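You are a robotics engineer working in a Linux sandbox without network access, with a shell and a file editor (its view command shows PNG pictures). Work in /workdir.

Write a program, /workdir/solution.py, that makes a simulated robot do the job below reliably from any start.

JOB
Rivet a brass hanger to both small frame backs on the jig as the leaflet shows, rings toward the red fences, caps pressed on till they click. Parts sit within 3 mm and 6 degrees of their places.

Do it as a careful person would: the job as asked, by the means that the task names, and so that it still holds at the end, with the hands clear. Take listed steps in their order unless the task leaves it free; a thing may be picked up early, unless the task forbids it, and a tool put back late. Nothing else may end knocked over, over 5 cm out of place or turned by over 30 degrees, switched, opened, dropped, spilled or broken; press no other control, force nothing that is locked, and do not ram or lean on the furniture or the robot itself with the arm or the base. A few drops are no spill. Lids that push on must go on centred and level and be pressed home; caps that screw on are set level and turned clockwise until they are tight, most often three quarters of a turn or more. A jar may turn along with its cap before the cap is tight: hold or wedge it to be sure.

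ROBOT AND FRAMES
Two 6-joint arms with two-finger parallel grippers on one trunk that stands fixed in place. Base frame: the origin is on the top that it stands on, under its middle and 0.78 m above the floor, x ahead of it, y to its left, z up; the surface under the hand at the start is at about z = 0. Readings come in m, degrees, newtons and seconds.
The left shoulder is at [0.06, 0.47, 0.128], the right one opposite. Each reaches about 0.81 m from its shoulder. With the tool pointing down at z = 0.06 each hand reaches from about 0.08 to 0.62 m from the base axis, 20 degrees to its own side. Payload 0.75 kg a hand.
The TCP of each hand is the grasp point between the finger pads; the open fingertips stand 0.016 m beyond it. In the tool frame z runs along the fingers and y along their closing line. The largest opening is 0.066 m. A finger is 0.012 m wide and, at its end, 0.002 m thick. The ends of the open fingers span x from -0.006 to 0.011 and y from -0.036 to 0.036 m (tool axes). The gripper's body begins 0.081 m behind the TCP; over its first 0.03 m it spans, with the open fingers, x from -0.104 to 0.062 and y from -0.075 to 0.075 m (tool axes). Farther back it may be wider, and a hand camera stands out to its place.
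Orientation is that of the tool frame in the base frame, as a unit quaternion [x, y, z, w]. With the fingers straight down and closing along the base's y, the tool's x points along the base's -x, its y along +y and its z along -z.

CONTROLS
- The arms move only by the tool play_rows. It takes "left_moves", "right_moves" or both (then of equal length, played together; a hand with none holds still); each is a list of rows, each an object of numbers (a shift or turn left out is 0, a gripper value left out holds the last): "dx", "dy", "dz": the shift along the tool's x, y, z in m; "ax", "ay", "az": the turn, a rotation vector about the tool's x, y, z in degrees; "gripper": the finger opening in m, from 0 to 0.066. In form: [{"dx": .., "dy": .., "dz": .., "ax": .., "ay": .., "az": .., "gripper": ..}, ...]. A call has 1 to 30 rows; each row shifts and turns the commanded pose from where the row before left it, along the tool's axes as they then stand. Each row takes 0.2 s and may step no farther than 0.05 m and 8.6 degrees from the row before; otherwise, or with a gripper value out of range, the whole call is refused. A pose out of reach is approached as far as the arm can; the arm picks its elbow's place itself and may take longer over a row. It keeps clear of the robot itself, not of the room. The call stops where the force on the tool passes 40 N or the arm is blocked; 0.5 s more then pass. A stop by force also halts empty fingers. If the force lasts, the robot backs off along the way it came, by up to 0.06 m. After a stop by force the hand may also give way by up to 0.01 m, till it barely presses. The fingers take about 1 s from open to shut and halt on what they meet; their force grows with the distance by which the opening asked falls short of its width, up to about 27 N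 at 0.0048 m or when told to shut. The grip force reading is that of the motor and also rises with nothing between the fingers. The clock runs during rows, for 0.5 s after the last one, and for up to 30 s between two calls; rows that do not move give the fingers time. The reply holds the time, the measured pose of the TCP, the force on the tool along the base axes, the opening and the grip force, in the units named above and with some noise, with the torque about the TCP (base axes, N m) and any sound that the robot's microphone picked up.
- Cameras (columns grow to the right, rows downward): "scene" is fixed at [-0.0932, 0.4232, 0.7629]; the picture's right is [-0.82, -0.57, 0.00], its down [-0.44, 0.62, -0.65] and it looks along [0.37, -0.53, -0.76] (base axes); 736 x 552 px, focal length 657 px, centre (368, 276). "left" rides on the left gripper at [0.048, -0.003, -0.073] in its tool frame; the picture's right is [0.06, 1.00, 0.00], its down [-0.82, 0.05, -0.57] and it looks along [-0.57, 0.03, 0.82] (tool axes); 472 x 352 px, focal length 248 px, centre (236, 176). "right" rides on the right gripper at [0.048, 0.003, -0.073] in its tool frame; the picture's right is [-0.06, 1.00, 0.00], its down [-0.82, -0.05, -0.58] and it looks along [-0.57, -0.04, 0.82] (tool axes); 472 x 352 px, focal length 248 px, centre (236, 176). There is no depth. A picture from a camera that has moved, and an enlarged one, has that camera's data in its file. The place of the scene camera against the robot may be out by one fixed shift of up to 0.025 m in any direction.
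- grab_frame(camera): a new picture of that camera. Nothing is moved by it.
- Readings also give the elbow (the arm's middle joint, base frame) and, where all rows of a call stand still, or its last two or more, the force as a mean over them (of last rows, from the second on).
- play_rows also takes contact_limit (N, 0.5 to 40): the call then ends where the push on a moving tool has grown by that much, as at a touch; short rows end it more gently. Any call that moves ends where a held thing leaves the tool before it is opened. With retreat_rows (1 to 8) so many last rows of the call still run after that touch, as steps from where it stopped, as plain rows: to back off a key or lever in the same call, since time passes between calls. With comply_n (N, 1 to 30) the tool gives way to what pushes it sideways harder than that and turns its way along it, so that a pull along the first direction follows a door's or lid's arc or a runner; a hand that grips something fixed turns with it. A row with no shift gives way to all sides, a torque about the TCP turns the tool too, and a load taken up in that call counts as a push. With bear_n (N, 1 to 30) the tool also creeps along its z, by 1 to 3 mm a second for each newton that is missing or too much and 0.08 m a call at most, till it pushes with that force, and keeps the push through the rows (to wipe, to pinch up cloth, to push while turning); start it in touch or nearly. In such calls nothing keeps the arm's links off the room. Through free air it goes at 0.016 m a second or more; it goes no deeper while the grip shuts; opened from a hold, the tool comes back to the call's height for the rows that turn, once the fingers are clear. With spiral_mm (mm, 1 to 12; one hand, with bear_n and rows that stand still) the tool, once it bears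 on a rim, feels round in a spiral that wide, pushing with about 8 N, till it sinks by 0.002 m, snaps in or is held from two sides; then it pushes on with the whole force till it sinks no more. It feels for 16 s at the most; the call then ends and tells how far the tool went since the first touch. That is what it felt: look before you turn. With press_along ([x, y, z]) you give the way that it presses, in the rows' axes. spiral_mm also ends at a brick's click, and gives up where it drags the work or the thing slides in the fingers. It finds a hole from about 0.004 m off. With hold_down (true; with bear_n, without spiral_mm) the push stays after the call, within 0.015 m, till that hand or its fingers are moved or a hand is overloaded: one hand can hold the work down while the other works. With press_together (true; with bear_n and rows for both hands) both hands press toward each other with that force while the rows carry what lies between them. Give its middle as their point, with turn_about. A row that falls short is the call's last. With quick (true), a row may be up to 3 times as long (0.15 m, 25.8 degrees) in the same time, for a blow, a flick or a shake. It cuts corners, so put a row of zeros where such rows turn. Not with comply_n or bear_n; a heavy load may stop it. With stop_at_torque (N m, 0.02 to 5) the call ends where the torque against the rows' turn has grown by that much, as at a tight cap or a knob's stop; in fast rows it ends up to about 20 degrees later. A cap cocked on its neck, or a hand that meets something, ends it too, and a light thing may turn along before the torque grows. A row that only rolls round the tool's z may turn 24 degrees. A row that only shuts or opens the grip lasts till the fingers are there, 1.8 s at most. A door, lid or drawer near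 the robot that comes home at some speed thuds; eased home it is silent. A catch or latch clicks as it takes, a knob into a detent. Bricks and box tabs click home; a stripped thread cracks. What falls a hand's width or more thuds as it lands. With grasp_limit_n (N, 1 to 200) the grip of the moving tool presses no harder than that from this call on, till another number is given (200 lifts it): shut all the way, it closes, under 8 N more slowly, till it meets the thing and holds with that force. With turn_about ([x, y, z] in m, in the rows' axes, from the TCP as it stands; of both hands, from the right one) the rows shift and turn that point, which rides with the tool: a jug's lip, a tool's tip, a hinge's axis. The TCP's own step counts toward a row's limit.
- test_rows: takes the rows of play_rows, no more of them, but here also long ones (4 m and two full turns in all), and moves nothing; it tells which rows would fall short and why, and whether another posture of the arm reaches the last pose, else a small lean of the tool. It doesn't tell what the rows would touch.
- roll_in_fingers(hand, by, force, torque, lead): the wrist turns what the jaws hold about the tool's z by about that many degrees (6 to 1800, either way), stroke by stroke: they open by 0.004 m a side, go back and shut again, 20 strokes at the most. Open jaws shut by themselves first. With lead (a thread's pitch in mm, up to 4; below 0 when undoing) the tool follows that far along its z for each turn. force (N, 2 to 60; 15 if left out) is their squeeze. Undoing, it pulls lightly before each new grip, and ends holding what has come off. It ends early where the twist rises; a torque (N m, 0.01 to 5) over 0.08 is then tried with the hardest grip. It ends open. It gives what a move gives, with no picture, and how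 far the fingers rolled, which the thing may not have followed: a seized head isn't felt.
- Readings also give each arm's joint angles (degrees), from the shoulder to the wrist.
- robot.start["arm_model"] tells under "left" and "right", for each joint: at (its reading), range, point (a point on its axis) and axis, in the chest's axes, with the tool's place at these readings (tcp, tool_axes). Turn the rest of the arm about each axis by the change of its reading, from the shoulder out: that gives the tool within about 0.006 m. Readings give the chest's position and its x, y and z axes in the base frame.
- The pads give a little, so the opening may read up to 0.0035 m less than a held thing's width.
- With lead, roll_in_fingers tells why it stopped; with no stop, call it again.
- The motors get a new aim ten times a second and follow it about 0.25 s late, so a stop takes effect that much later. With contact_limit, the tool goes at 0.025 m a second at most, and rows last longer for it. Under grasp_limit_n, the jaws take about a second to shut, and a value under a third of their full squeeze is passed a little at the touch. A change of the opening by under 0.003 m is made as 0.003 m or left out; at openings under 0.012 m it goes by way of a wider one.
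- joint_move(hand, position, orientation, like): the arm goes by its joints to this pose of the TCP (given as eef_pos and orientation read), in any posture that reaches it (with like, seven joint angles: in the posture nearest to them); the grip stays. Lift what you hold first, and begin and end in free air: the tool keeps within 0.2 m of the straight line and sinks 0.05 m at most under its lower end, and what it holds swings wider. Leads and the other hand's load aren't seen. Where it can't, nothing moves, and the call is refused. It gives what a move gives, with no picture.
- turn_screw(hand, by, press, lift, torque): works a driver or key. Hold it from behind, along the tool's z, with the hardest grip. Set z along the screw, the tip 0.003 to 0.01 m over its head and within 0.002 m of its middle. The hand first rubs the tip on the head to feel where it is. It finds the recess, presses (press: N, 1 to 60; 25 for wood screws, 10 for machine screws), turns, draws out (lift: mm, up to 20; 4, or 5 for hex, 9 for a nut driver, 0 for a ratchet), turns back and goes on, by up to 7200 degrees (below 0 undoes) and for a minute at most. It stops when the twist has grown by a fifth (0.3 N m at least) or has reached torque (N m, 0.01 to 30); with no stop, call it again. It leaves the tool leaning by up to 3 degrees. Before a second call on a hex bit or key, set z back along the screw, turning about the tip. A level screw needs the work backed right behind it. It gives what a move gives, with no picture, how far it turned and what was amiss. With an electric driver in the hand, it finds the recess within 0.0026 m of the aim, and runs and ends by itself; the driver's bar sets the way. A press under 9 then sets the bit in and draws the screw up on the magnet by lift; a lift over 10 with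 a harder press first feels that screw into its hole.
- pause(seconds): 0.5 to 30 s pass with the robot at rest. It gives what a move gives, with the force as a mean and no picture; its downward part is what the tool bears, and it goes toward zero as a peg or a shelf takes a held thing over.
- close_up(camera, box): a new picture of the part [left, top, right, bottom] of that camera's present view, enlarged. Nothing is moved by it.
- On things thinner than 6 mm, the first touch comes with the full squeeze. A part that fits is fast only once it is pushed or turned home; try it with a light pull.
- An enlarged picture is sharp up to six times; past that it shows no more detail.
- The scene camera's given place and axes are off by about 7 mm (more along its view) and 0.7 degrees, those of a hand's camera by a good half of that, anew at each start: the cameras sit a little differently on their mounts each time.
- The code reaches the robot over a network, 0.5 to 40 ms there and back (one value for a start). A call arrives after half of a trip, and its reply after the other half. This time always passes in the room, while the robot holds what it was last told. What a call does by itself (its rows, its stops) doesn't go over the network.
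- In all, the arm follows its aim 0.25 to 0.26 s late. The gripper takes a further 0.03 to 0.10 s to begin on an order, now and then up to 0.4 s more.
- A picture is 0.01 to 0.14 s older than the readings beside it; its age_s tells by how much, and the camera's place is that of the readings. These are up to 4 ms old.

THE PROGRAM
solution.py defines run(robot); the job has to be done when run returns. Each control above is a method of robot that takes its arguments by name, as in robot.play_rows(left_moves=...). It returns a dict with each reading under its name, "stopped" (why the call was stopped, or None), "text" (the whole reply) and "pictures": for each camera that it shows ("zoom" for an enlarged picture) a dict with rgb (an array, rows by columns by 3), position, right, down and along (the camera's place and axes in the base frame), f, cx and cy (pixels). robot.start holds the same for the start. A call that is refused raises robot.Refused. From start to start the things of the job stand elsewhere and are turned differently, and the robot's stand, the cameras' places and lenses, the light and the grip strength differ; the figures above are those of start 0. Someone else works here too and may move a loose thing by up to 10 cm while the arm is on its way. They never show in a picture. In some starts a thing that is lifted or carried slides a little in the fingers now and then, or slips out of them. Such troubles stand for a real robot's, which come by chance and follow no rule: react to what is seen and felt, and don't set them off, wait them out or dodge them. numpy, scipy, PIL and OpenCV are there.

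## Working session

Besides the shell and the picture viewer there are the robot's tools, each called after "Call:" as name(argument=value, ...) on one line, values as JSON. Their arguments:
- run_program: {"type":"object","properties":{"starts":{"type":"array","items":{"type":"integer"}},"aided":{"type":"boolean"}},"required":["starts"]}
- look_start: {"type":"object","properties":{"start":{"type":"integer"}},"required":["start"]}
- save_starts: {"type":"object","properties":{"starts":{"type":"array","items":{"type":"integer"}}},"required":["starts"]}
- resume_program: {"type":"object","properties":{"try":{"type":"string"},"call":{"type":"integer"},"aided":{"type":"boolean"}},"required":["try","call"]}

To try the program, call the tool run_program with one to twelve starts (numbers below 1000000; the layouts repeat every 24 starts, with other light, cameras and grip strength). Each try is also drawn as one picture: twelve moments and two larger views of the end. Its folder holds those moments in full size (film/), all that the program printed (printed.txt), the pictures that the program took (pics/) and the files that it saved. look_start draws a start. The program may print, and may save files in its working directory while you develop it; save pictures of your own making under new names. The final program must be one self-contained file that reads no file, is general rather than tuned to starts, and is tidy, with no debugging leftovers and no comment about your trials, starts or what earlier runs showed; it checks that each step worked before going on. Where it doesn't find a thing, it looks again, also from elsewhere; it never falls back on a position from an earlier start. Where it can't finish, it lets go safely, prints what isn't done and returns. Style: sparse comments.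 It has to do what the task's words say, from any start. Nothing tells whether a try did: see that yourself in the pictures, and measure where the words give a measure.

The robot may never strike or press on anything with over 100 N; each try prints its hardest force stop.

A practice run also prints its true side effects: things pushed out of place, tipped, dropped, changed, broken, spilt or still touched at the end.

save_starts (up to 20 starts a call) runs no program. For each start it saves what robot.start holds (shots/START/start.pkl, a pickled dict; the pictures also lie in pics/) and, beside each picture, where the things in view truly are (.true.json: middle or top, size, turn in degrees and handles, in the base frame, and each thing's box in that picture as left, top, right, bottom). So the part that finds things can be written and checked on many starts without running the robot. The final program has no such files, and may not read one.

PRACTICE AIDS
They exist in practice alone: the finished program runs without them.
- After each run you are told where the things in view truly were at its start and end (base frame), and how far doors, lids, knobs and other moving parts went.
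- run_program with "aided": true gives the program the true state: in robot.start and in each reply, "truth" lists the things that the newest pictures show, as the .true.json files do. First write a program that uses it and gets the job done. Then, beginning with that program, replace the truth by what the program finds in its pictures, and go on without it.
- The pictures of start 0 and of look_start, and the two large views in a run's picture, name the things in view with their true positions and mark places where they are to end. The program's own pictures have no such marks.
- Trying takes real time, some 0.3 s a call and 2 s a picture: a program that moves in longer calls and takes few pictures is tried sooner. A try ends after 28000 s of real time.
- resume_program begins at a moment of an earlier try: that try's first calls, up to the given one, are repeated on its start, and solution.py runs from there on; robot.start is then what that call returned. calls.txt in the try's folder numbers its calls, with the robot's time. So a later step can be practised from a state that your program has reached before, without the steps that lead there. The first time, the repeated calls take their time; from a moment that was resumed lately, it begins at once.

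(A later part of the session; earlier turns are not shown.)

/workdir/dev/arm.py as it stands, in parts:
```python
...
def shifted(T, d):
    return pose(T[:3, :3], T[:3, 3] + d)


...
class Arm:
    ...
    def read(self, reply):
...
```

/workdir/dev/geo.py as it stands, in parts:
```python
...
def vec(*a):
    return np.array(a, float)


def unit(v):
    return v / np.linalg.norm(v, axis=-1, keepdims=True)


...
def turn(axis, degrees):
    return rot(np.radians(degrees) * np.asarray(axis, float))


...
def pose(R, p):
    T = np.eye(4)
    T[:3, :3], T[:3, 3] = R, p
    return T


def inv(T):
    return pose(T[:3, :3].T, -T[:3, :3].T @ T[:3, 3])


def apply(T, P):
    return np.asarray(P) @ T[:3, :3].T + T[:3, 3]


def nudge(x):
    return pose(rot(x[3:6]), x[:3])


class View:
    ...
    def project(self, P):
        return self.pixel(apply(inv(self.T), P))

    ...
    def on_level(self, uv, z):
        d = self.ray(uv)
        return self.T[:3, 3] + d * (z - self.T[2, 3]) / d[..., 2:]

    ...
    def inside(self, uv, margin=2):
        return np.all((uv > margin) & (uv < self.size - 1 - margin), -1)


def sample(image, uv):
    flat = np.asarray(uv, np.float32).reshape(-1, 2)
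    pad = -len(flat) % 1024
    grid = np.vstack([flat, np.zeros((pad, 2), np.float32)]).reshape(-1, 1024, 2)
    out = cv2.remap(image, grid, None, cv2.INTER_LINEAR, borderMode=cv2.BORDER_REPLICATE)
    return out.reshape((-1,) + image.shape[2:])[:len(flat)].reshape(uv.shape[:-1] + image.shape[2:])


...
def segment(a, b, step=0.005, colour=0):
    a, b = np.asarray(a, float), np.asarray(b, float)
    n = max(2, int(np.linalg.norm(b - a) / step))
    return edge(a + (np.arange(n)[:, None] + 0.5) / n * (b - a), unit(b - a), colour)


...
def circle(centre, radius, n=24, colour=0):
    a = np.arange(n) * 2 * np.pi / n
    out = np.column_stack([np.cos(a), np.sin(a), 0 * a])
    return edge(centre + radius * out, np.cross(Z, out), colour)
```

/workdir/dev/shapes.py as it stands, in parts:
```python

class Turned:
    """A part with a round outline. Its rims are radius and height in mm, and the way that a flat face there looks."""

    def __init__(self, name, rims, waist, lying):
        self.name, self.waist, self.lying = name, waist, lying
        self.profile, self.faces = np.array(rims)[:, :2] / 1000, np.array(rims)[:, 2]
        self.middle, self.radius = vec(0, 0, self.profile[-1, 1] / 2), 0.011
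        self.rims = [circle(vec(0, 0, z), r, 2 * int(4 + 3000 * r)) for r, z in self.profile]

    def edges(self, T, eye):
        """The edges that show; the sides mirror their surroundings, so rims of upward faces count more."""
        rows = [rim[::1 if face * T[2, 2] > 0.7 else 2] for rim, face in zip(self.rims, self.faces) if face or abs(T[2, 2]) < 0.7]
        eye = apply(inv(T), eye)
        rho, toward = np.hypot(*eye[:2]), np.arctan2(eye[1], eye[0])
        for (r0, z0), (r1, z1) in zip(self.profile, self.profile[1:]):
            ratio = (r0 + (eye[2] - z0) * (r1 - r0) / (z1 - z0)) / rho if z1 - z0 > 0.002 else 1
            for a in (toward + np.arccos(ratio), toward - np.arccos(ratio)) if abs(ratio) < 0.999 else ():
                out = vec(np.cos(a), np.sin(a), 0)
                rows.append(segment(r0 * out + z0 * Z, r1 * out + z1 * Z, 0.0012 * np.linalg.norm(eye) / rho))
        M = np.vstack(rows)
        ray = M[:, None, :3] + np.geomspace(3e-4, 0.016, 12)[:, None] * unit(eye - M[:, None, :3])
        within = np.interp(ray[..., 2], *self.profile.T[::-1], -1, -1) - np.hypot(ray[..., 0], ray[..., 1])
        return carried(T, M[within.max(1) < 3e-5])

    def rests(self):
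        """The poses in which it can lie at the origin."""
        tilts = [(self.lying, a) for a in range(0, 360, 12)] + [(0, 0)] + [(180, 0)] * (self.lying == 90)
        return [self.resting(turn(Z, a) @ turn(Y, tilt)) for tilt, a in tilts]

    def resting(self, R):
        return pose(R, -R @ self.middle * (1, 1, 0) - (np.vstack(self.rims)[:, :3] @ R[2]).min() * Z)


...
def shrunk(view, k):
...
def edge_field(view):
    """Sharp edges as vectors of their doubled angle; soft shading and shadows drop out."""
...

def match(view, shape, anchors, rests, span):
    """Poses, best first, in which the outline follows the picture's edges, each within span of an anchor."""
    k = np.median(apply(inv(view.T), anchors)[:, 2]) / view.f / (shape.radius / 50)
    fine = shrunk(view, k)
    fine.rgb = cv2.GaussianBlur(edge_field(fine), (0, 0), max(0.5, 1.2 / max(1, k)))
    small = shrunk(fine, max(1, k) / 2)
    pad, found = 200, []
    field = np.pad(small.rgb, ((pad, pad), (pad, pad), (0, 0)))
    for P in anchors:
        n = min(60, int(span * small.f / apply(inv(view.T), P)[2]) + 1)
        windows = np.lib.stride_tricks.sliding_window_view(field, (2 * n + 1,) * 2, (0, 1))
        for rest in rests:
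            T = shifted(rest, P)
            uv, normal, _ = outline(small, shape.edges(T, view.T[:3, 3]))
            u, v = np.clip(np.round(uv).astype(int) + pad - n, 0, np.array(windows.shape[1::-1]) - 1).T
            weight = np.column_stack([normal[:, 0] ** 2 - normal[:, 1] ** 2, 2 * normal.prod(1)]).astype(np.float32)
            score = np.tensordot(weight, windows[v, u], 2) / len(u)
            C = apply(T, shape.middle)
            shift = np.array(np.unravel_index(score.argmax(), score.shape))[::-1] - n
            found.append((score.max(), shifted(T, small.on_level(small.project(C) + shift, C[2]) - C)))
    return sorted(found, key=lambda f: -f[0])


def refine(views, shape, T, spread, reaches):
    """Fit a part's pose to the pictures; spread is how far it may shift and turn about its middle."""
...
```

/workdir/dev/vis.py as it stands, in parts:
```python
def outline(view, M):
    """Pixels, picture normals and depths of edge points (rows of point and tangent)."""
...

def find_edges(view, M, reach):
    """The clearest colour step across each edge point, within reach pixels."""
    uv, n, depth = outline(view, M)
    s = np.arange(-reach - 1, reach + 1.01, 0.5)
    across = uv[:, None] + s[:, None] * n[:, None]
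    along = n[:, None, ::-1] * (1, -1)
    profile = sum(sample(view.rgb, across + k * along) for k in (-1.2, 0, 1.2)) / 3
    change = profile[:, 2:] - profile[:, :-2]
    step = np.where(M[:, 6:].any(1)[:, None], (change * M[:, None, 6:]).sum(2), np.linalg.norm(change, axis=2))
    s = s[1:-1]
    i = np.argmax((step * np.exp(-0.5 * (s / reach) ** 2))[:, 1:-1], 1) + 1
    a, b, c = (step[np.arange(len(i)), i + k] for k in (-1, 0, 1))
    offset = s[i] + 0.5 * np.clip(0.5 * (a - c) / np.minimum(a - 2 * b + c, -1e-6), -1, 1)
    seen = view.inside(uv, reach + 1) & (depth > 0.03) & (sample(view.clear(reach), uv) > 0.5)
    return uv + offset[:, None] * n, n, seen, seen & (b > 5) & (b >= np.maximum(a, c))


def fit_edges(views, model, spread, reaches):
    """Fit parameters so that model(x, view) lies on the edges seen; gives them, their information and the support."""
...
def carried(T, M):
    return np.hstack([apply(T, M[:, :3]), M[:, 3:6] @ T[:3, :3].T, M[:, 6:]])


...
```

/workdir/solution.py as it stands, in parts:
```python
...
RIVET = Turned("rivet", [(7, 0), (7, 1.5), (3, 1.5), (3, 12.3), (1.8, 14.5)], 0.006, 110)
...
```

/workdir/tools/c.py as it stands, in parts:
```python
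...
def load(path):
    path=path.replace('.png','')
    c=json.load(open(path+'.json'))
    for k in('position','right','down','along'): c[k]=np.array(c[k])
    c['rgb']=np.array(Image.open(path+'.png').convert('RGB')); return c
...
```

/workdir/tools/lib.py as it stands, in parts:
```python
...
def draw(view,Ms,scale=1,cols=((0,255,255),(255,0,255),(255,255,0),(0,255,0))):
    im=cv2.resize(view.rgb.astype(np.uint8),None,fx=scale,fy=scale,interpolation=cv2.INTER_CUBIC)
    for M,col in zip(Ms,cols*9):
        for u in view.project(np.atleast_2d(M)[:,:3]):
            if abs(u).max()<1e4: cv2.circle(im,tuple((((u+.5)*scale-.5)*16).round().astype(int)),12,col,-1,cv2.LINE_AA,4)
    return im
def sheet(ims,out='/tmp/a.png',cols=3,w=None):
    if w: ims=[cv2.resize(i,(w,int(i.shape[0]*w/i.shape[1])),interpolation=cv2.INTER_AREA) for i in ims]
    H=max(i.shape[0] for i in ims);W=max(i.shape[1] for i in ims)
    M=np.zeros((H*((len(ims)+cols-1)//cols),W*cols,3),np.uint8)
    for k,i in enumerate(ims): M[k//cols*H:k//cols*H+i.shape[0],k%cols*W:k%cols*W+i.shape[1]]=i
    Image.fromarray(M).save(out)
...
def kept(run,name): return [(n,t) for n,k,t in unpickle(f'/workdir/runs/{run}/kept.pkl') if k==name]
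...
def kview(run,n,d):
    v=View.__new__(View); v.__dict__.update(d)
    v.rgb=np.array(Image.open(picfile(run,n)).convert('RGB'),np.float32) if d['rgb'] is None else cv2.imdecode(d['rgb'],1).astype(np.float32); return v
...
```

```bash
cd /workdir; cat > /tmp/t7.py <<'E'
import os; os.environ['MODS']='geo const arm vis plan shapes'
exec(open('/workdir/tools/lib.py').read())
import time
CAP = Turned("cap", [(3.3, 0, -1), (7, 0, -1), (7, 8, 0), (6, 10, 1)], 0.014, 90)
def score(v,shape,T,F):
    uv,n,_=outline(F,shape.edges(T,v.T[:3,3]))
    w=np.column_stack([n[:,0]**2-n[:,1]**2,2*n.prod(1)])
    return (sample(F.rgb,uv)*w).sum(1).mean()
ims=[];out=[]
for s in (3,11,17,20):
  run=f'014_start{s}'
  for n,(d,(o,P)) in kept(run,'close'):
    if 'hanger' in o['name']: continue
    v=kview(run,n,d); shape=CAP if 'cap' in o['name'] else RIVET
    t=time.time()
    lv=0.012 if P[2]>0.012 else (0 if P[2]>0.003 else -0.007)
    A=vec(P[0],P[1],lv)
    rests=[shape.resting(turn(Z,a)@turn(Y,o['tilt'])) for a in (range(0,360,4) if o['tilt']%180 else [0])]
    f=match(v,shape,[A],rests,0.003)
    F=copy.copy(v); F.rgb=cv2.GaussianBlur(edge_field(v),(0,0),1)
    c=[refine([v],shape,T,[.002,.002,.005,.03,.03,.2],(6,4,3,2,2)) for _,T in f[:4]]
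    T2,sup,cnt=max(c,key=lambda r:score(v,shape,r[0],F))
    print(s,n,shape.name,o['tilt'],round(float(f[0][0]),2),round(float(score(v,shape,T2,F)),2),round(sup,2),(apply(T2,shape.middle)-P)*1e3,T2[:3,2])
    if o['tilt']%180 or len(ims)%4==0:
        u=v.project(P).astype(int)*3; im=draw(v,[shape.edges(T2,v.T[:3,3])],3); ims.append(im[u[1]-340:u[1]+340,u[0]-340:u[0]+340])
    out.append((s,n,shape.name,T2,P))
pickle.dump(out,open('/tmp/close.pkl','wb'))
sheet(ims,cols=4,w=460)
E
python3 /tmp/t7.py
```

```text
3 72 rivet 0 0.42 0.58 0.91 [-0.24 -0.28  0.28] [0.01 0.01 1.  ]
3 75 rivet 0 0.46 0.67 0.87 [ 0.05 -0.24  0.64] [-0.01  0.    1.  ]
3 78 cap 87 0.37 0.45 0.6 [ 0.39 -0.05  1.16] [-0.98  0.21  0.07]
3 82 cap 87 0.19 0.15 0.36 [-1.2  -0.31  0.98] [-0.97  0.21  0.08]
3 116 rivet 0 0.56 0.71 0.83 [ 0.41 -0.23  0.26] [-0.01  0.01  1.  ]
3 119 rivet 0 0.58 0.75 0.84 [ 0.08 -0.08  0.2 ] [-0.01  0.    1.  ]
3 122 cap 0 0.42 0.57 0.78 [ 0.47 -0.07 -0.96] [0. 0. 1.]
3 125 cap 0 0.49 0.68 0.95 [ 0.32  0.25 -0.82] [-0.01  0.01  1.  ]
11 75 rivet 110 0.21 0.29 0.52 [ 0.89  0.77 -0.34] [ 0.16  0.93 -0.34]
11 77 rivet 110 0.2 0.25 0.48 [ 1.09  0.56 -0.61] [ 0.16  0.92 -0.35]
11 80 cap 180 0.52 0.7 0.92 [ 0.6  -0.59  1.08] [ 0.  0. -1.]
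11 82 cap 180 0.57 0.74 0.94 [ 0.05 -0.54  1.06] [-0.01 -0.   -1.  ]
11 113 rivet 0 0.45 0.61 0.92 [ 0.57 -0.21  0.76] [-0.01  0.01  1.  ]
11 116 rivet 0 0.43 0.56 0.78 [-0.18 -0.07  0.75] [ 0.   -0.01  1.  ]
11 120 cap 0 0.34 0.4 0.55 [0.41 0.42 3.17] [0.01 0.02 1.  ]
11 123 cap 0 0.28 0.4 0.82 [ 0.31  0.03 -0.48] [-0.01  0.01  1.  ]
17 72 rivet 110 0.25 0.26 0.49 [ 0.7  -0.4  -1.48] [-0.88  0.33 -0.34]
17 74 rivet 110 0.25 0.21 0.55 [-0.39 -0.17  0.74] [-0.88  0.33 -0.34]
17 77 cap 0 0.28 0.37 0.53 [-0.13 -0.81 -0.22] [ 0. -0.  1.]
17 80 cap 0 0.43 0.54 0.96 [ 0.1  -0.17 -0.23] [ 0.01 -0.    1.  ]
17 112 rivet 0 0.5 0.69 0.92 [ 0.62 -0.2   0.68] [-0.01  0.01  1.  ]
17 115 rivet 0 0.54 0.68 0.93 [ 0.45 -0.2   0.63] [ 0.   -0.01  1.  ]
17 119 cap 0 0.44 0.59 0.83 [ 0.58 -0.12 -0.01] [0.   0.01 1.  ]
17 122 cap 0 0.5 0.67 0.97 [ 0.83  0.25 -0.17] [-0.01  0.01  1.  ]
20 77 rivet 0 0.45 0.63 0.92 [-0.89 -0.97  1.51] [ 0.01 -0.    1.  ]
20 79 rivet 0 0.48 0.66 0.88 [-0.79 -0.73  1.56] [-0.01  0.    1.  ]
20 82 cap 90 0.21 0.34 0.66 [-1.44  0.92  1.87] [ 0.02 -1.   -0.  ]
20 84 cap 90 0.16 0.25 0.58 [-0.24  1.11 -1.55] [ 0.02 -1.   -0.01]
20 118 rivet 0 0.43 0.5 0.9 [ 0.88 -1.16  0.86] [0.   0.01 1.  ]
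20 120 rivet 0 0.48 0.61 0.89 [ 1.18 -0.58  1.23] [-0.01  0.01  1.  ]
```

View /tmp/a.png

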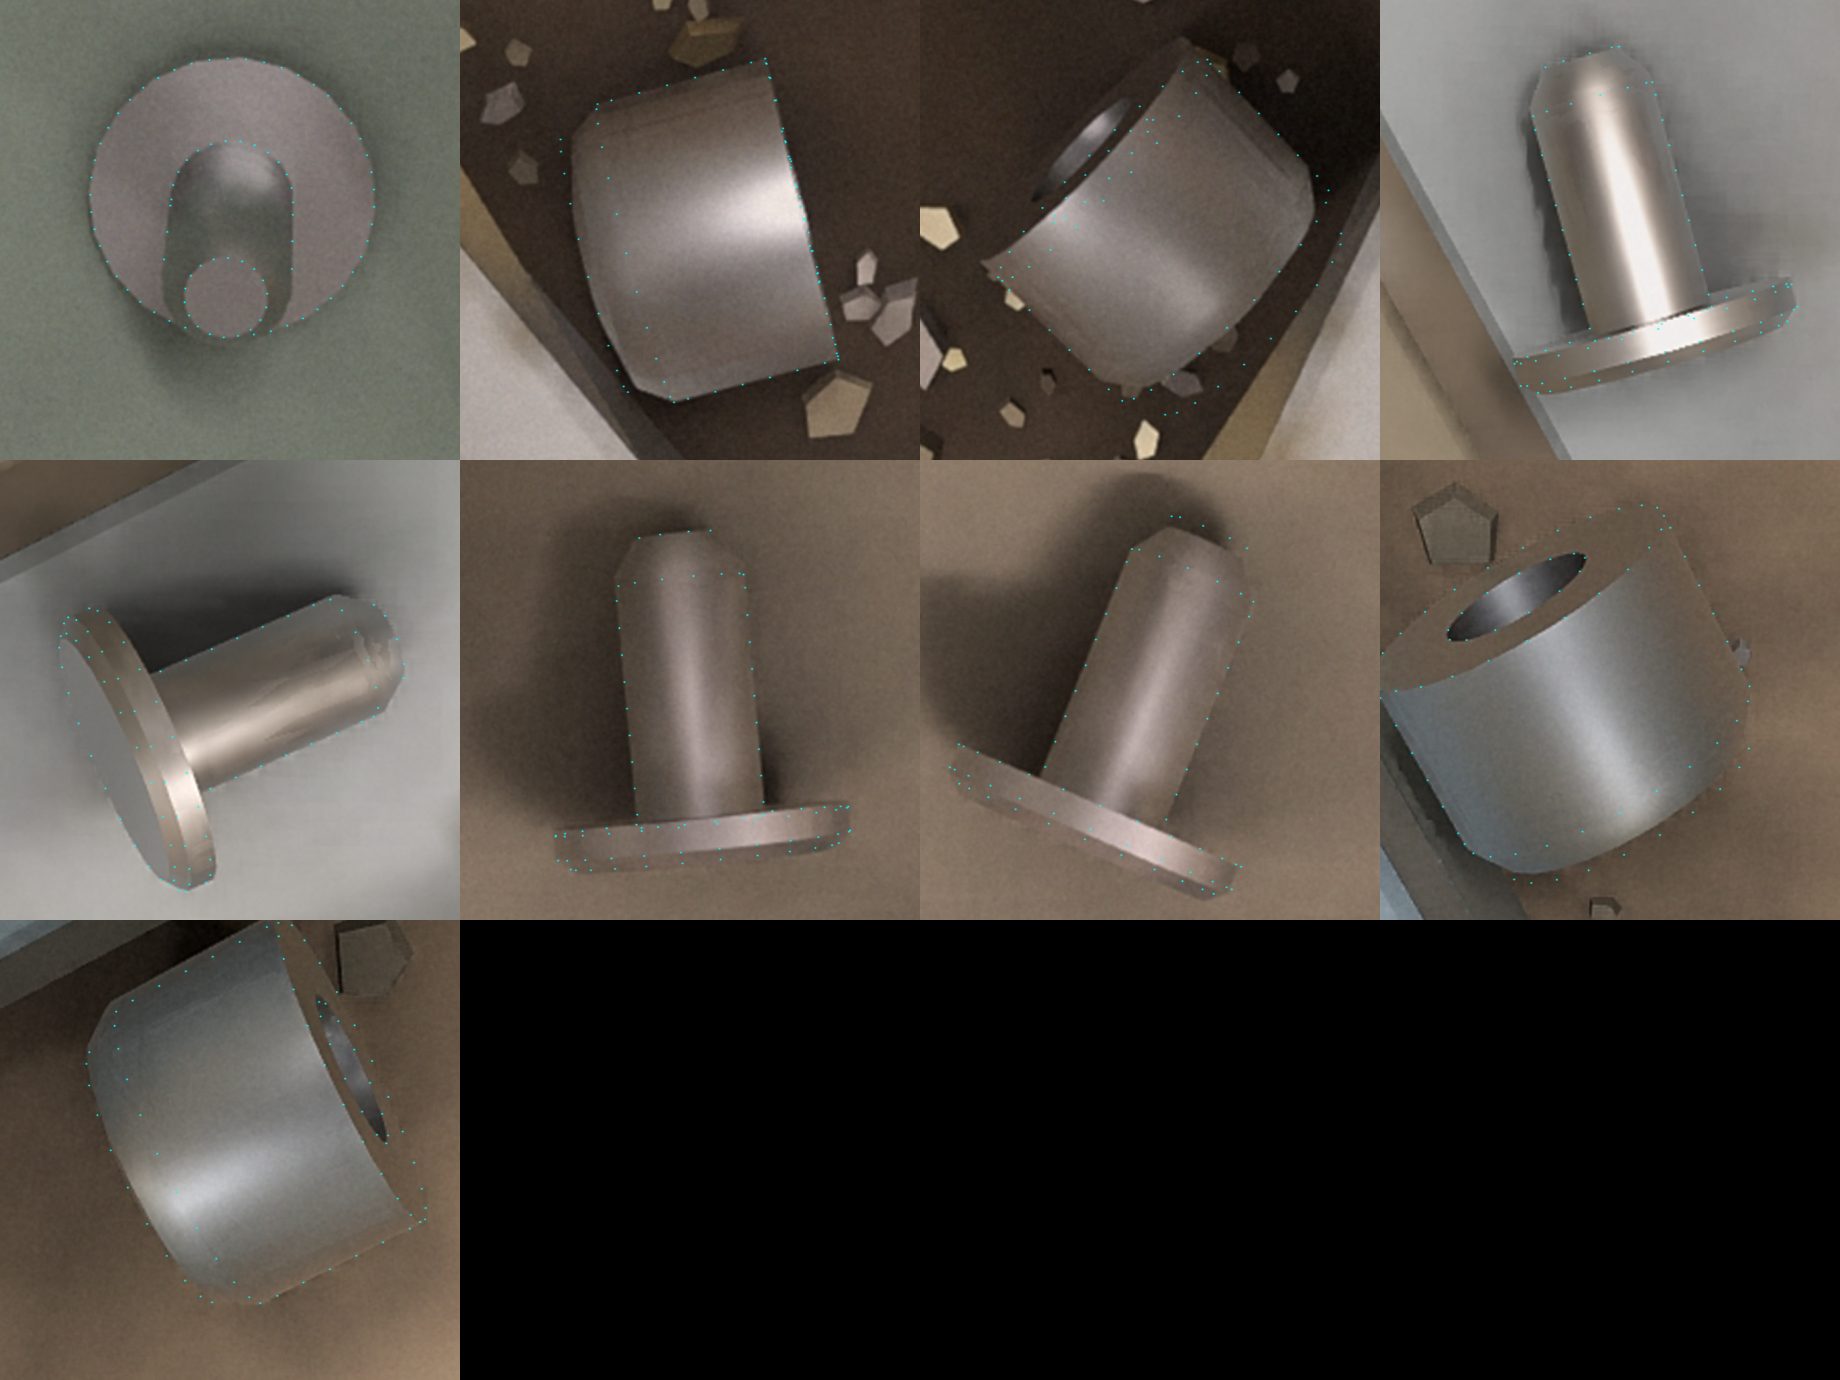

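```bash
cd /workdir; python3 - <<'E'
import re
s=open('dev/shapes.py').read()
a=s.index('class Turned:'); b=s.index('    def rests(self):')
s=s[:a]+'''class Turned:
    """A part with a round outline. Its rims are radius and height in mm, and whether the rim is sharp."""

    def __init__(self, name, rims, waist, lying):
        self.name, self.waist, self.lying = name, waist, lying
        self.profile, self.sharp = np.array(rims)[:, :2] / 1000, [rim[2] for rim in rims]
        self.middle, self.radius = vec(0, 0, self.profile[-1, 1] / 2), 0.011
        self.rims = [circle(vec(0, 0, z), r, 2 * int(4 + 3000 * r)) for r, z in self.profile]

    def edges(self, T, eye):
        """The sharp rims in sight and the silhouette."""
        rows = [np.column_stack([rim, np.full(len(rim), sharp)]) for rim, sharp in zip(self.rims, self.sharp)]
        eye = apply(inv(T), eye)
        rho, toward = np.hypot(*eye[:2]), np.arctan2(eye[1], eye[0])
        for (r0, z0), (r1, z1) in zip(self.profile, self.profile[1:]):
            ratio = (r0 + (eye[2] - z0) * (r1 - r0) / (z1 - z0)) / rho if z1 - z0 > 0.0012 else 1
            for a in (toward + np.arccos(ratio), toward - np.arccos(ratio)) if abs(ratio) < 0.999 else ():
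                out = vec(np.cos(a), np.sin(a), 0)
                side = segment(r0 * out + z0 * Z, r1 * out + z1 * Z, 0.001 * np.linalg.norm(eye) / rho)
                rows.append(np.column_stack([side, np.ones(len(side))]))
        M = np.vstack(rows)
        steps = np.outer((1, -1), np.geomspace(3e-4, 0.016, 12))[..., None, None]
        ray = M[:, :3] + steps * unit(eye - M[:, :3])
        within = np.interp(ray[..., 2], *self.profile.T[::-1], -1, -1) - np.hypot(ray[..., 0], ray[..., 1])
        before, behind = within.max(1) > 3e-5
        return carried(T, M[~before & (~behind | (M[:, 9] > 0)), :9])

'''+s[b:]
s=re.sub(r'RIVET = .*\nCAP = .*\n','''RIVET = Turned("rivet", [(6.4, 0, 1), (7, 0.5, 0), (7, 1.6, 1), (3, 1.6, 1), (3, 12.5, 0), (1.9, 14.5, 1)], 0.006, 110)
CAP = Turned("cap", [(3.3, 0, 1), (7, 0, 1), (7, 7.6, 0), (5.9, 9.3, 1), (3, 9.8, 0)], 0.014, 90)
''',s)
open('dev/shapes.py','w').write(s)
E
cat > /tmp/t8.py <<'E'
import os; os.environ['MODS']='geo const arm vis plan shapes'
exec(open('/workdir/tools/lib.py').read())
from scipy.optimize import minimize
D=pickle.load(open('/tmp/close.pkl','rb'))
V={}
for s in (3,11,17,20):
  run=f'014_start{s}'
  for n,(d,(o,P)) in kept(run,'close'):
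    if 'hanger' not in o['name']: V[s,n]=kview(run,n,d)
mk={'rivet':(lambda p:Turned('rivet',[(p[0],0,1),(7,p[1],0),(7,p[2],1),(p[3],p[2],1),(p[3],p[4],0),(p[5],p[6],1)],.006,110),[6.4,.5,1.6,3,12.5,1.9,14.5]),
 'cap':(lambda p:Turned('cap',[(p[0],0,1),(7,0,1),(7,p[1],0),(p[2],p[3],1),(3,p[4],0)],.014,90),[3.3,7.6,5.9,9.3,9.8])}
ims=[]
for name,(make,p) in mk.items():
    items=[[V[s,n],T,P] for s,n,nm,T,P in D if nm==name and (s,n) not in((17,77),)]
    Fs=[]
    for v,_,_ in items:
        F=copy.copy(v); F.rgb=cv2.GaussianBlur(edge_field(v),(0,0),1.2); Fs.append(F)
    def sc(shape,F,T):
        uv,n,_=outline(F,shape.edges(T,F.T[:3,3]))
        return (sample(F.rgb,uv)*np.column_stack([n[:,0]**2-n[:,1]**2,2*n.prod(1)])).sum(1).mean()
    p=np.array(p,float)
    for it in range(4):
        shape=make(p)
        for i,F in zip(items,Fs):
            c=[refine([i[0]],shape,i[1],[.002,.002,.004,.03,.03,.2],r)[0] for r in((4,3,2,2),(10,8,6,4,3,2,2))]
            i[1]=max(c+[i[1]],key=lambda T:sc(shape,F,T))
        w=[1 if abs(i[1][2,2])>.9 else 3 for i in items]
        for j in range(len(p)):
            ds=np.arange(-.4,.41,.1)*(1 if it<2 else .5)
            S=[]
            for d in ds:
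                q=p.copy(); q[j]+=d; sh=make(q); S.append(np.average([sc(sh,F,i[1]) for i,F in zip(items,Fs)],weights=w))
            p[j]+=ds[np.argmax(S)]
        print(name,p,max(S))
    shape=make(p)
    print([round(float(sc(shape,F,i[1])),2) for i,F in zip(items,Fs)])
    print(np.array([(apply(i[1],shape.middle)-i[2])[2]*1e3 for i in items]))
    for v,T,P in items:
        if abs(T[2,2])<.9:
            u=v.project(P).astype(int)*3; im=draw(v,[shape.edges(T,v.T[:3,3])],3); ims.append(im[u[1]-340:u[1]+340,u[0]-340:u[0]+340])
sheet(ims,cols=4,w=400)
E
python3 /tmp/t8.py
```

```text
rivet [ 6.2  0.9  1.6  3.  12.8  1.9 14.5] 0.42602988120049884
rivet [ 5.8  1.2  1.6  3.  12.8  1.9 14.5] 0.44142702888568497
rivet [ 5.7  1.2  1.6  3.  12.8  1.9 14.5] 0.4440046903493253
rivet [ 5.7  1.2  1.6  3.  12.8  1.9 14.5] 0.44415730250764557
[0.51, 0.6, 0.65, 0.67, 0.3, 0.3, 0.54, 0.47, 0.37, 0.33, 0.61, 0.6, 0.55, 0.59, 0.42, 0.54]
[ 0.23  0.6   0.24  0.08 -0.46  0.56  0.91  0.7  -3.49 -4.88  0.62  0.53  1.42  1.53  0.94  1.27]
cap [3.3 7.6 5.9 9.4 9.4] 0.3719520152966836
cap [3.3 7.6 5.9 9.4 9.4] 0.37818406825155426
cap [3.35 7.6  5.9  9.45 9.45] 0.3798273121076126
cap [3.35 7.6  5.9  9.5  9.5 ] 0.3830246006229166
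[0.49, 0.11, 0.44, 0.45, 0.63, 0.61, 0.4, 0.33, 0.34, 0.46, 0.49, 0.38, 0.31]
[0.82 0.96 1.09 1.38 1.74 1.35 1.78 1.88 1.78 1.87 1.63 2.88 2.89]
```

View /tmp/a.png

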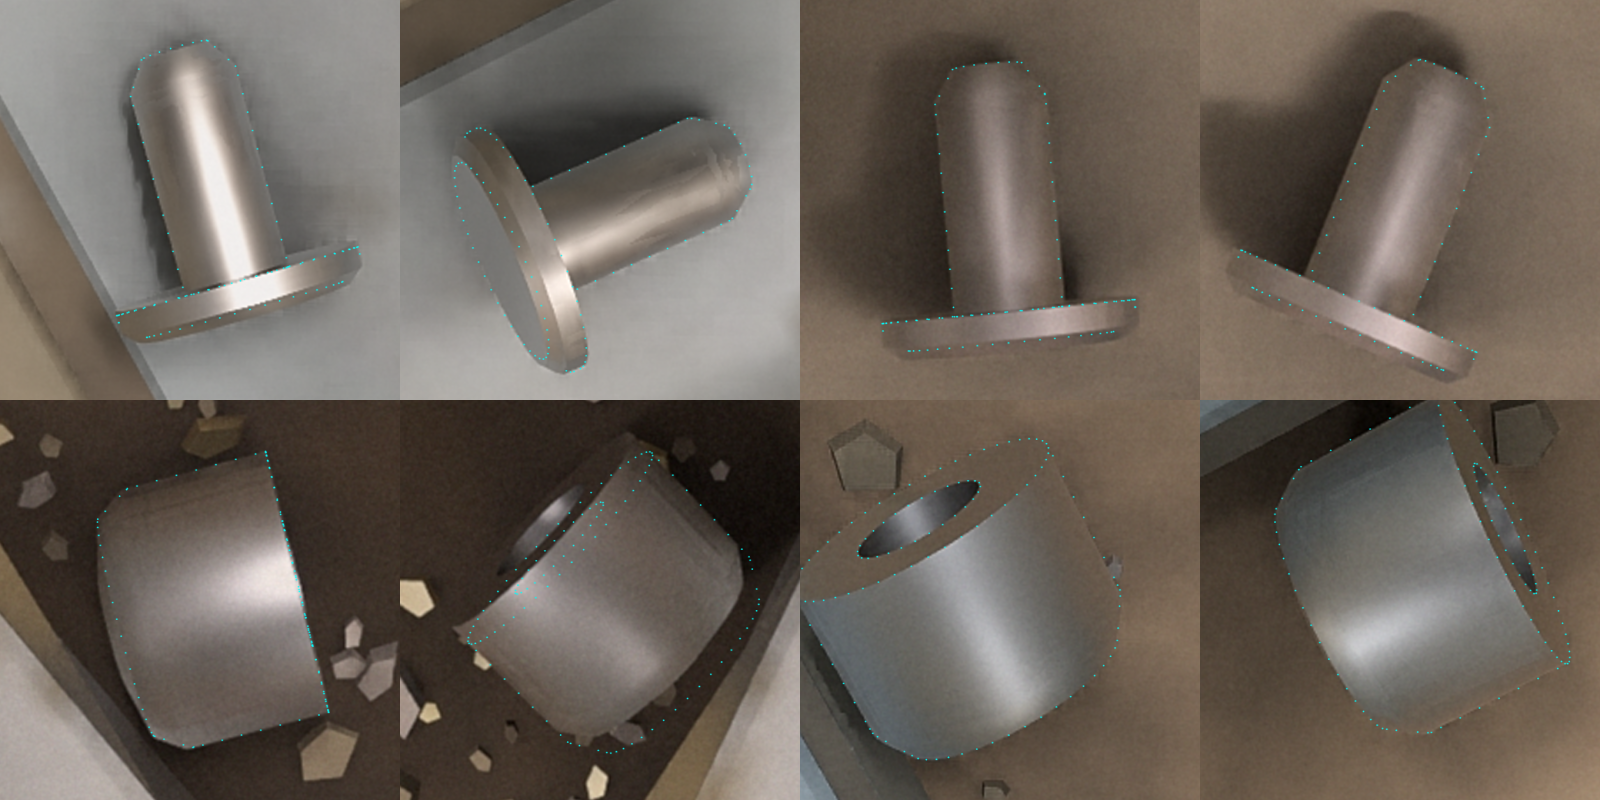

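```bash
cd /workdir; python3 - <<'E'
import re
s=open('dev/shapes.py').read()
s=re.sub(r'RIVET = .*\nCAP = .*\n','''RIVET = Turned("rivet", [(6.1, 0, 1), (7, 0.7, 0), (7, 1.7, 1), (3, 1.7, 1), (3, 12.8, 0), (1.9, 14.5, 1)], 0.006, 110)
CAP = Turned("cap", [(3.35, 0, 1), (7.1, 0, 1), (7.1, 7.6, 0), (5.95, 9.4, 1), (3, 10, 0)], 0.014, 90)
''',s)
s=s[:s.index('def match(')]+'''def field_of(view, grain, blur):
    """The view with its edge field in place of colours, at no finer than grain pixels a radian."""
    field = shrunk(view, grain / view.f)
    field.rgb = cv2.GaussianBlur(edge_field(field), (0, 0), blur)
    return field


def agreement(field, shape, T):
    uv, n, _ = outline(field, shape.edges(T, field.T[:3, 3]))
    return (sample(field.rgb, uv) * doubled(n) * field.inside(uv)[:, None]).sum(1).mean()


def doubled(n):
    return np.column_stack([n[:, 0] ** 2 - n[:, 1] ** 2, 2 * n.prod(1)]).astype(np.float32)


def match(view, shape, guesses, span):
    """Each guessed pose shifted level, by up to span, to where it follows the edges best; best first."""
    grain = np.median([apply(inv(view.T), T[:3, 3])[2] for T in guesses]) * 25 / shape.radius
    field = field_of(view, 2 * grain, 0.5)
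    field.rgb = cv2.GaussianBlur(field.rgb, (0, 0), 0.6 * field.f / grain)
    field = shrunk(field, grain / field.f)
    n, found = int(span * 25 / shape.radius * min(1, field.f / grain)) + 1, []
    padded = np.pad(field.rgb, ((2 * n + 1,) * 2,) * 2 + ((0, 0),))
    windows = np.lib.stride_tricks.sliding_window_view(padded, (2 * n + 1,) * 2, (0, 1))
    for T in guesses:
        uv, normal, _ = outline(field, shape.edges(T, view.T[:3, 3]))
        u, v = np.clip(np.round(uv).astype(int) + n + 1, 0, np.array(windows.shape[1::-1]) - 1).T
        score = np.tensordot(doubled(normal), windows[v, u], 2) / len(u)
        C = apply(T, shape.middle)
        shift = np.array(np.unravel_index(score.argmax(), score.shape))[::-1] - n
        found.append((score.max(), shifted(T, field.on_level(field.project(C) + shift, C[2]) - C)))
    return sorted(found, key=lambda f: -f[0])


def refine(view, shape, T, spread, reaches):
    """Fit a part's pose to a picture; spread is how far it may shift and turn about its middle."""
    C = apply(T, shape.middle)
    change = lambda x: pose(np.eye(3), C) @ nudge(x) @ pose(np.eye(3), -C)
    for stage in (reaches[:-2], reaches[-2:]):
        edges = shape.edges(T, view.T[:3, 3])
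        T = change(fit_edges([view], lambda x, v: carried(change(x), edges), spread, stage)[0]) @ T
    return T


def recognise(view, shape, guesses, span, spread=(0.002, 0.002, 0.003, 0.03, 0.03, 0.15)):
    """The best fitting pose near the guesses, and how well it agrees with the picture (0 to 1)."""
    rough = match(view, shape, guesses, span)
    view = shrunk(view, apply(inv(view.T), rough[0][1][:3, 3])[2] * 65 / shape.radius / view.f)
    field = field_of(view, view.f, 0.7)
    fits = [refine(view, shape, T, spread, (4, 3, 2, 2)) for _, T in rough[:8]]
    return max(((agreement(field, shape, T), T) for T in fits), key=lambda f: f[0])
'''
s=s.replace('range(0, 360, 12)','range(0, 360, 10)')
open('dev/shapes.py','w').write(s)
s=open('dev/vis.py').read()
s=s.replace("def find_edges(view, M, reach):","def find_edges(view, M, reach):")
open('dev/vis.py','w').write(s)
E
cat > /tmp/t6.py <<'E'
import os; os.environ['MODS']='geo const arm vis plan shapes'
exec(open('/workdir/tools/lib.py').read())
import time
ims=[];out=[]
for s in (3,11,17,20):
  run=f'014_start{s}'
  for n,(d,(o,P)) in kept(run,sys.argv[1]):
    if 'hanger' in o['name']: continue
    v=kview(run,n,d); shape=CAP if 'cap' in o['name'] else RIVET
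    t=time.time()
    A=[vec(P[0]+0.004,P[1]-0.003,z) for z in ([0.012] if P[2]>0.012 else [0,-0.007])]
    other=RIVET if shape is CAP else CAP
    (sc,T),(so,To)=[recognise(v,sh,[shifted(r,a) for a in A for r in sh.rests()],0.012) for sh in (shape,other)]
    print(s,n,shape.name,o['tilt'],round(float(sc),2),'other',round(float(so),2),(apply(T,shape.middle)-P)*1e3,T[:3,2],round(time.time()-t,2), 'BAD' if abs(T[2,2]-np.cos(np.radians(o['tilt'])))>.2 or so>sc else '')
    u=np.clip(v.project(P).astype(int)*2,200,1000); im=draw(v,[shape.edges(T,v.T[:3,3])],2); ims.append(im[u[1]-200:u[1]+200,u[0]-200:u[0]+200])
sheet(ims,cols=8,w=230)
E
python3 /tmp/t6.py close; python3 /tmp/t6.py part
```

```text
3 72 rivet 0 0.62 other 0.28 [-0.3  -0.37 -0.1 ] [0.01 0.01 1.  ] 0.42 
3 75 rivet 0 0.72 other 0.45 [ 0.1  -0.27  0.38] [-0.01  0.    1.  ] 0.41 
3 78 cap 87 0.57 other 0.39 [1.04 1.59 4.91] [-0.97  0.21  0.07] 0.47 
3 82 cap 87 0.31 other 0.26 [ 0.52 -1.6   3.51] [-0.98  0.2   0.07] 0.46 
3 116 rivet 0 0.78 other 0.46 [ 0.47 -0.27  0.07] [-0.01  0.    1.  ] 0.49 
3 119 rivet 0 0.78 other 0.47 [ 0.17 -0.09 -0.07] [-0.01  0.    1.  ] 0.46 
3 122 cap 0 0.49 other 0.26 [0.55 0.03 0.13] [0.   0.01 1.  ] 0.38 
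3 125 cap 0 0.51 other 0.41 [0.17 0.33 0.26] [-0.02  0.01  1.  ] 0.39 
11 75 rivet 110 0.37 other 0.44 [0.95 0.82 0.02] [ 0.15  0.91 -0.38] 0.46 BAD
11 77 rivet 110 0.4 other 0.23 [ 0.89  0.64 -0.15] [ 0.16  0.92 -0.37] 0.45 
11 80 cap 180 0.76 other 0.48 [ 0.38 -1.05 -0.21] [ 0.01  0.02 -1.  ] 0.44 
11 82 cap 180 0.82 other 0.48 [ 0.55 -0.8  -0.48] [-0.02  0.01 -1.  ] 0.44 
11 113 rivet 0 0.69 other 0.43 [ 0.5  -0.15  1.07] [-0.01  0.    1.  ] 0.33 
11 116 rivet 0 0.62 other 0.51 [-0.2  -0.03  0.46] [ 0. -0.  1.] 0.34 
11 120 cap 0 0.45 other 0.26 [ 0.03 -0.17  0.81] [0.01 0.01 1.  ] 0.35 
11 123 cap 0 0.36 other 0.24 [0.18 0.08 0.59] [-0.01  0.02  1.  ] 0.36 
17 72 rivet 110 0.43 other 0.39 [ 0.86 -0.49 -2.04] [-0.87  0.33 -0.36] 0.45 
17 74 rivet 110 0.52 other 0.23 [ 1.27 -0.32 -3.53] [-0.88  0.34 -0.33] 0.46 
17 77 cap 0 0.33 other 0.43 [-0.13 -0.65  1.01] [ 0.02 -0.01  1.  ] 0.37 BAD
17 80 cap 0 0.41 other 0.2 [-0.02 -0.04  1.08] [-0.01 -0.01  1.  ] 0.35 
17 112 rivet 0 0.73 other 0.48 [ 0.69 -0.23  0.39] [-0.01  0.01  1.  ] 0.33 
17 115 rivet 0 0.74 other 0.32 [ 0.43 -0.17  0.44] [ 0.   -0.01  1.  ] 0.34 
17 119 cap 0 0.55 other 0.25 [0.81 0.18 1.24] [-0.02  0.01  1.  ] 0.34 
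17 122 cap 0 0.57 other 0.45 [0.76 0.31 0.71] [-0.01  0.01  1.  ] 0.33 
20 77 rivet 0 0.68 other 0.32 [-0.91 -1.02  1.42] [ 0. -0.  1.] 0.34 
20 79 rivet 0 0.71 other 0.43 [-0.73 -0.78  1.24] [-0.  0.  1.] 0.35 
20 82 cap 90 0.46 other 0.21 [-1.36  0.94  1.88] [ 0.01 -1.    0.  ] 0.4 
20 84 cap 90 0.34 other 0.13 [-0.14  1.17 -2.15] [-0.01  1.   -0.04] 0.42 
20 118 rivet 0 0.58 other 0.33 [ 0.92 -1.04  1.08] [0.   0.01 1.  ] 0.42 
20 120 rivet 0 0.72 other 0.43 [ 1.19 -0.6   1.29] [-0.01  0.01  1.  ] 0.47 
3 47 rivet 0 0.63 other 0.27 [-0.54 -0.11  0.15] [0.01 0.   1.  ] 0.66 
3 51 rivet 0 0.74 other 0.43 [-0.16 -0.15  0.9 ] [-0.   -0.01  1.  ] 0.75 
3 55 cap 87 0.4 other 0.18 [-0.72 -0.38  3.  ] [-0.97  0.22  0.06] 0.89 
3 59 rivet 0 0.09 other 0.32 [17.45 11.09 -2.61] [-0.92 -0.16 -0.35] 0.87 BAD
3 88 rivet 0 0.64 other 0.37 [-0.17 -0.63 -0.76] [0.01 0.   1.  ] 0.95 
3 95 cap 0 0.59 other 0.24 [ 0.74 -0.3  -0.12] [-0.01  0.01  1.  ] 0.72 
3 100 rivet 0 0.74 other 0.57 [ 0.37  0.42 -0.22] [ 0.01 -0.    1.  ] 0.88 
3 104 rivet 0 0.72 other 0.37 [ 0.3  -0.97 -0.49] [-0.    0.01  1.  ] 0.97 
3 108 cap 0 0.56 other 0.37 [-0.09 -0.03  0.66] [-0.01 -0.02  1.  ] 0.85 
11 48 rivet 110 0.5 other 0.19 [ 1.23 -0.32  0.83] [ 0.15  0.93 -0.34] 0.99 
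11 49 cap 180 0.78 other 0.42 [ 1.09 -0.21 -0.77] [-0.01 -0.   -1.  ] 0.91 
11 53 rivet 110 0.6 other 0.49 [0.2  0.22 0.76] [ 0.16  0.93 -0.33] 1.01 
11 57 cap 180 0.79 other 0.39 [ 0.01 -0.47  0.15] [-0.   -0.02 -1.  ] 0.99 
11 61 rivet 110 0.39 other 0.26 [ 0.78  0.46 -1.01] [ 0.14  0.92 -0.37] 0.89 
11 62 cap 180 0.75 other 0.41 [ 1.91 -0.47 -1.41] [-0.01  0.01 -1.  ] 1.0 
11 69 cap 180 0.83 other 0.45 [ 0.5  -1.12 -0.54] [-0.02  0.01 -1.  ] 1.03 
11 90 rivet 0 0.39 other 0.17 [-0.22 -0.3   0.65] [0.   0.01 1.  ] 0.7 
11 94 cap 0 0.43 other 0.31 [ 0.15 -0.32  1.37] [ 0.01 -0.    1.  ] 0.89 
11 102 rivet 0 0.67 other 0.41 [ 0.02 -0.13  0.98] [-0.    0.01  1.  ] 0.7 
11 103 cap 0 0.45 other 0.19 [ 0.28 -0.26  0.45] [-0.01  0.01  1.  ] 0.88 
17 51 rivet 110 0.34 other 0.31 [0.3  0.18 2.03] [-0.88  0.34 -0.34] 0.83 
17 55 cap 0 0.48 other 0.2 [ 0.05 -0.04  0.98] [ 0.01 -0.    1.  ] 0.71 
17 62 rivet 110 0.36 other 0.3 [ 0.17 -0.03  1.45] [-0.88  0.33 -0.34] 0.89 
17 70 cap 0 0.56 other 0.34 [-0.34 -0.05  0.42] [-0.01 -0.01  1.  ] 0.93 
17 89 rivet 0 0.59 other 0.25 [-0.3  -1.12 -0.42] [0.01 0.01 1.  ] 0.7 
17 93 cap 0 0.59 other 0.25 [ 0.72 -0.28  0.17] [0.01 0.01 1.  ] 0.74 
17 98 rivet 0 0.88 other 0.55 [ 0.   -0.1   0.55] [ 0. -0.  1.] 0.64 
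17 110 cap 0 0.52 other 0.21 [6.43 4.87 2.59] [ 0.   -1.    0.08] 0.89 BAD
20 48 rivet 0 0.66 other 0.31 [-2.03 -0.48  1.49] [ 0.02 -0.    1.  ] 0.78 
20 49 cap 90 0.4 other 0.15 [-3.15  0.72  4.87] [ 0.02 -1.    0.02] 0.78 
20 53 rivet 0 0.67 other 0.32 [-0.98  0.4   1.27] [ 0.   -0.02  1.  ] 0.7 
20 58 cap 90 0.43 other 0.18 [-0.93  2.55 -0.66] [ 0.01 -1.   -0.01] 0.75 
20 59 cap 0 0.61 other 0.34 [-0.48  0.42  0.89] [0.   0.02 1.  ] 0.66 
20 63 cap 90 0.34 other 0.12 [-2.7   1.75  4.62] [ 0.02 -1.    0.  ] 0.73 
20 67 cap 90 0.0 other 0.01 [-12.08  -2.08   0.23] [ 0.19 -0.98  0.  ] 0.87 BAD
20 71 cap 0 0.23 other 0.28 [  9.02 -25.44   1.61] [-1.   -0.09 -0.03] 0.78 BAD
20 89 rivet 0 0.83 other 0.67 [ 0.54 -0.46  0.67] [-0.01  0.    1.  ] 0.74 
20 96 rivet 0 0.51 other 0.27 [ 0.16 -0.59  0.47] [0.01 0.01 1.  ] 0.86 
20 97 cap 0 0.5 other 0.18 [ 0.46  0.72 -0.01] [-0.01 -0.01  1.  ] 0.65 
20 102 rivet 0 0.77 other 0.45 [ 1.24 -0.95  1.02] [-0. -0.  1.] 0.75 
20 106 rivet 0 0.64 other 0.37 [ 1.13 -1.67 -0.08] [-0.01  0.02  1.  ] 0.84 
20 110 cap 0 0.62 other 0.36 [0.93 0.37 0.02] [-0.01 -0.01  1.  ] 0.58 
```

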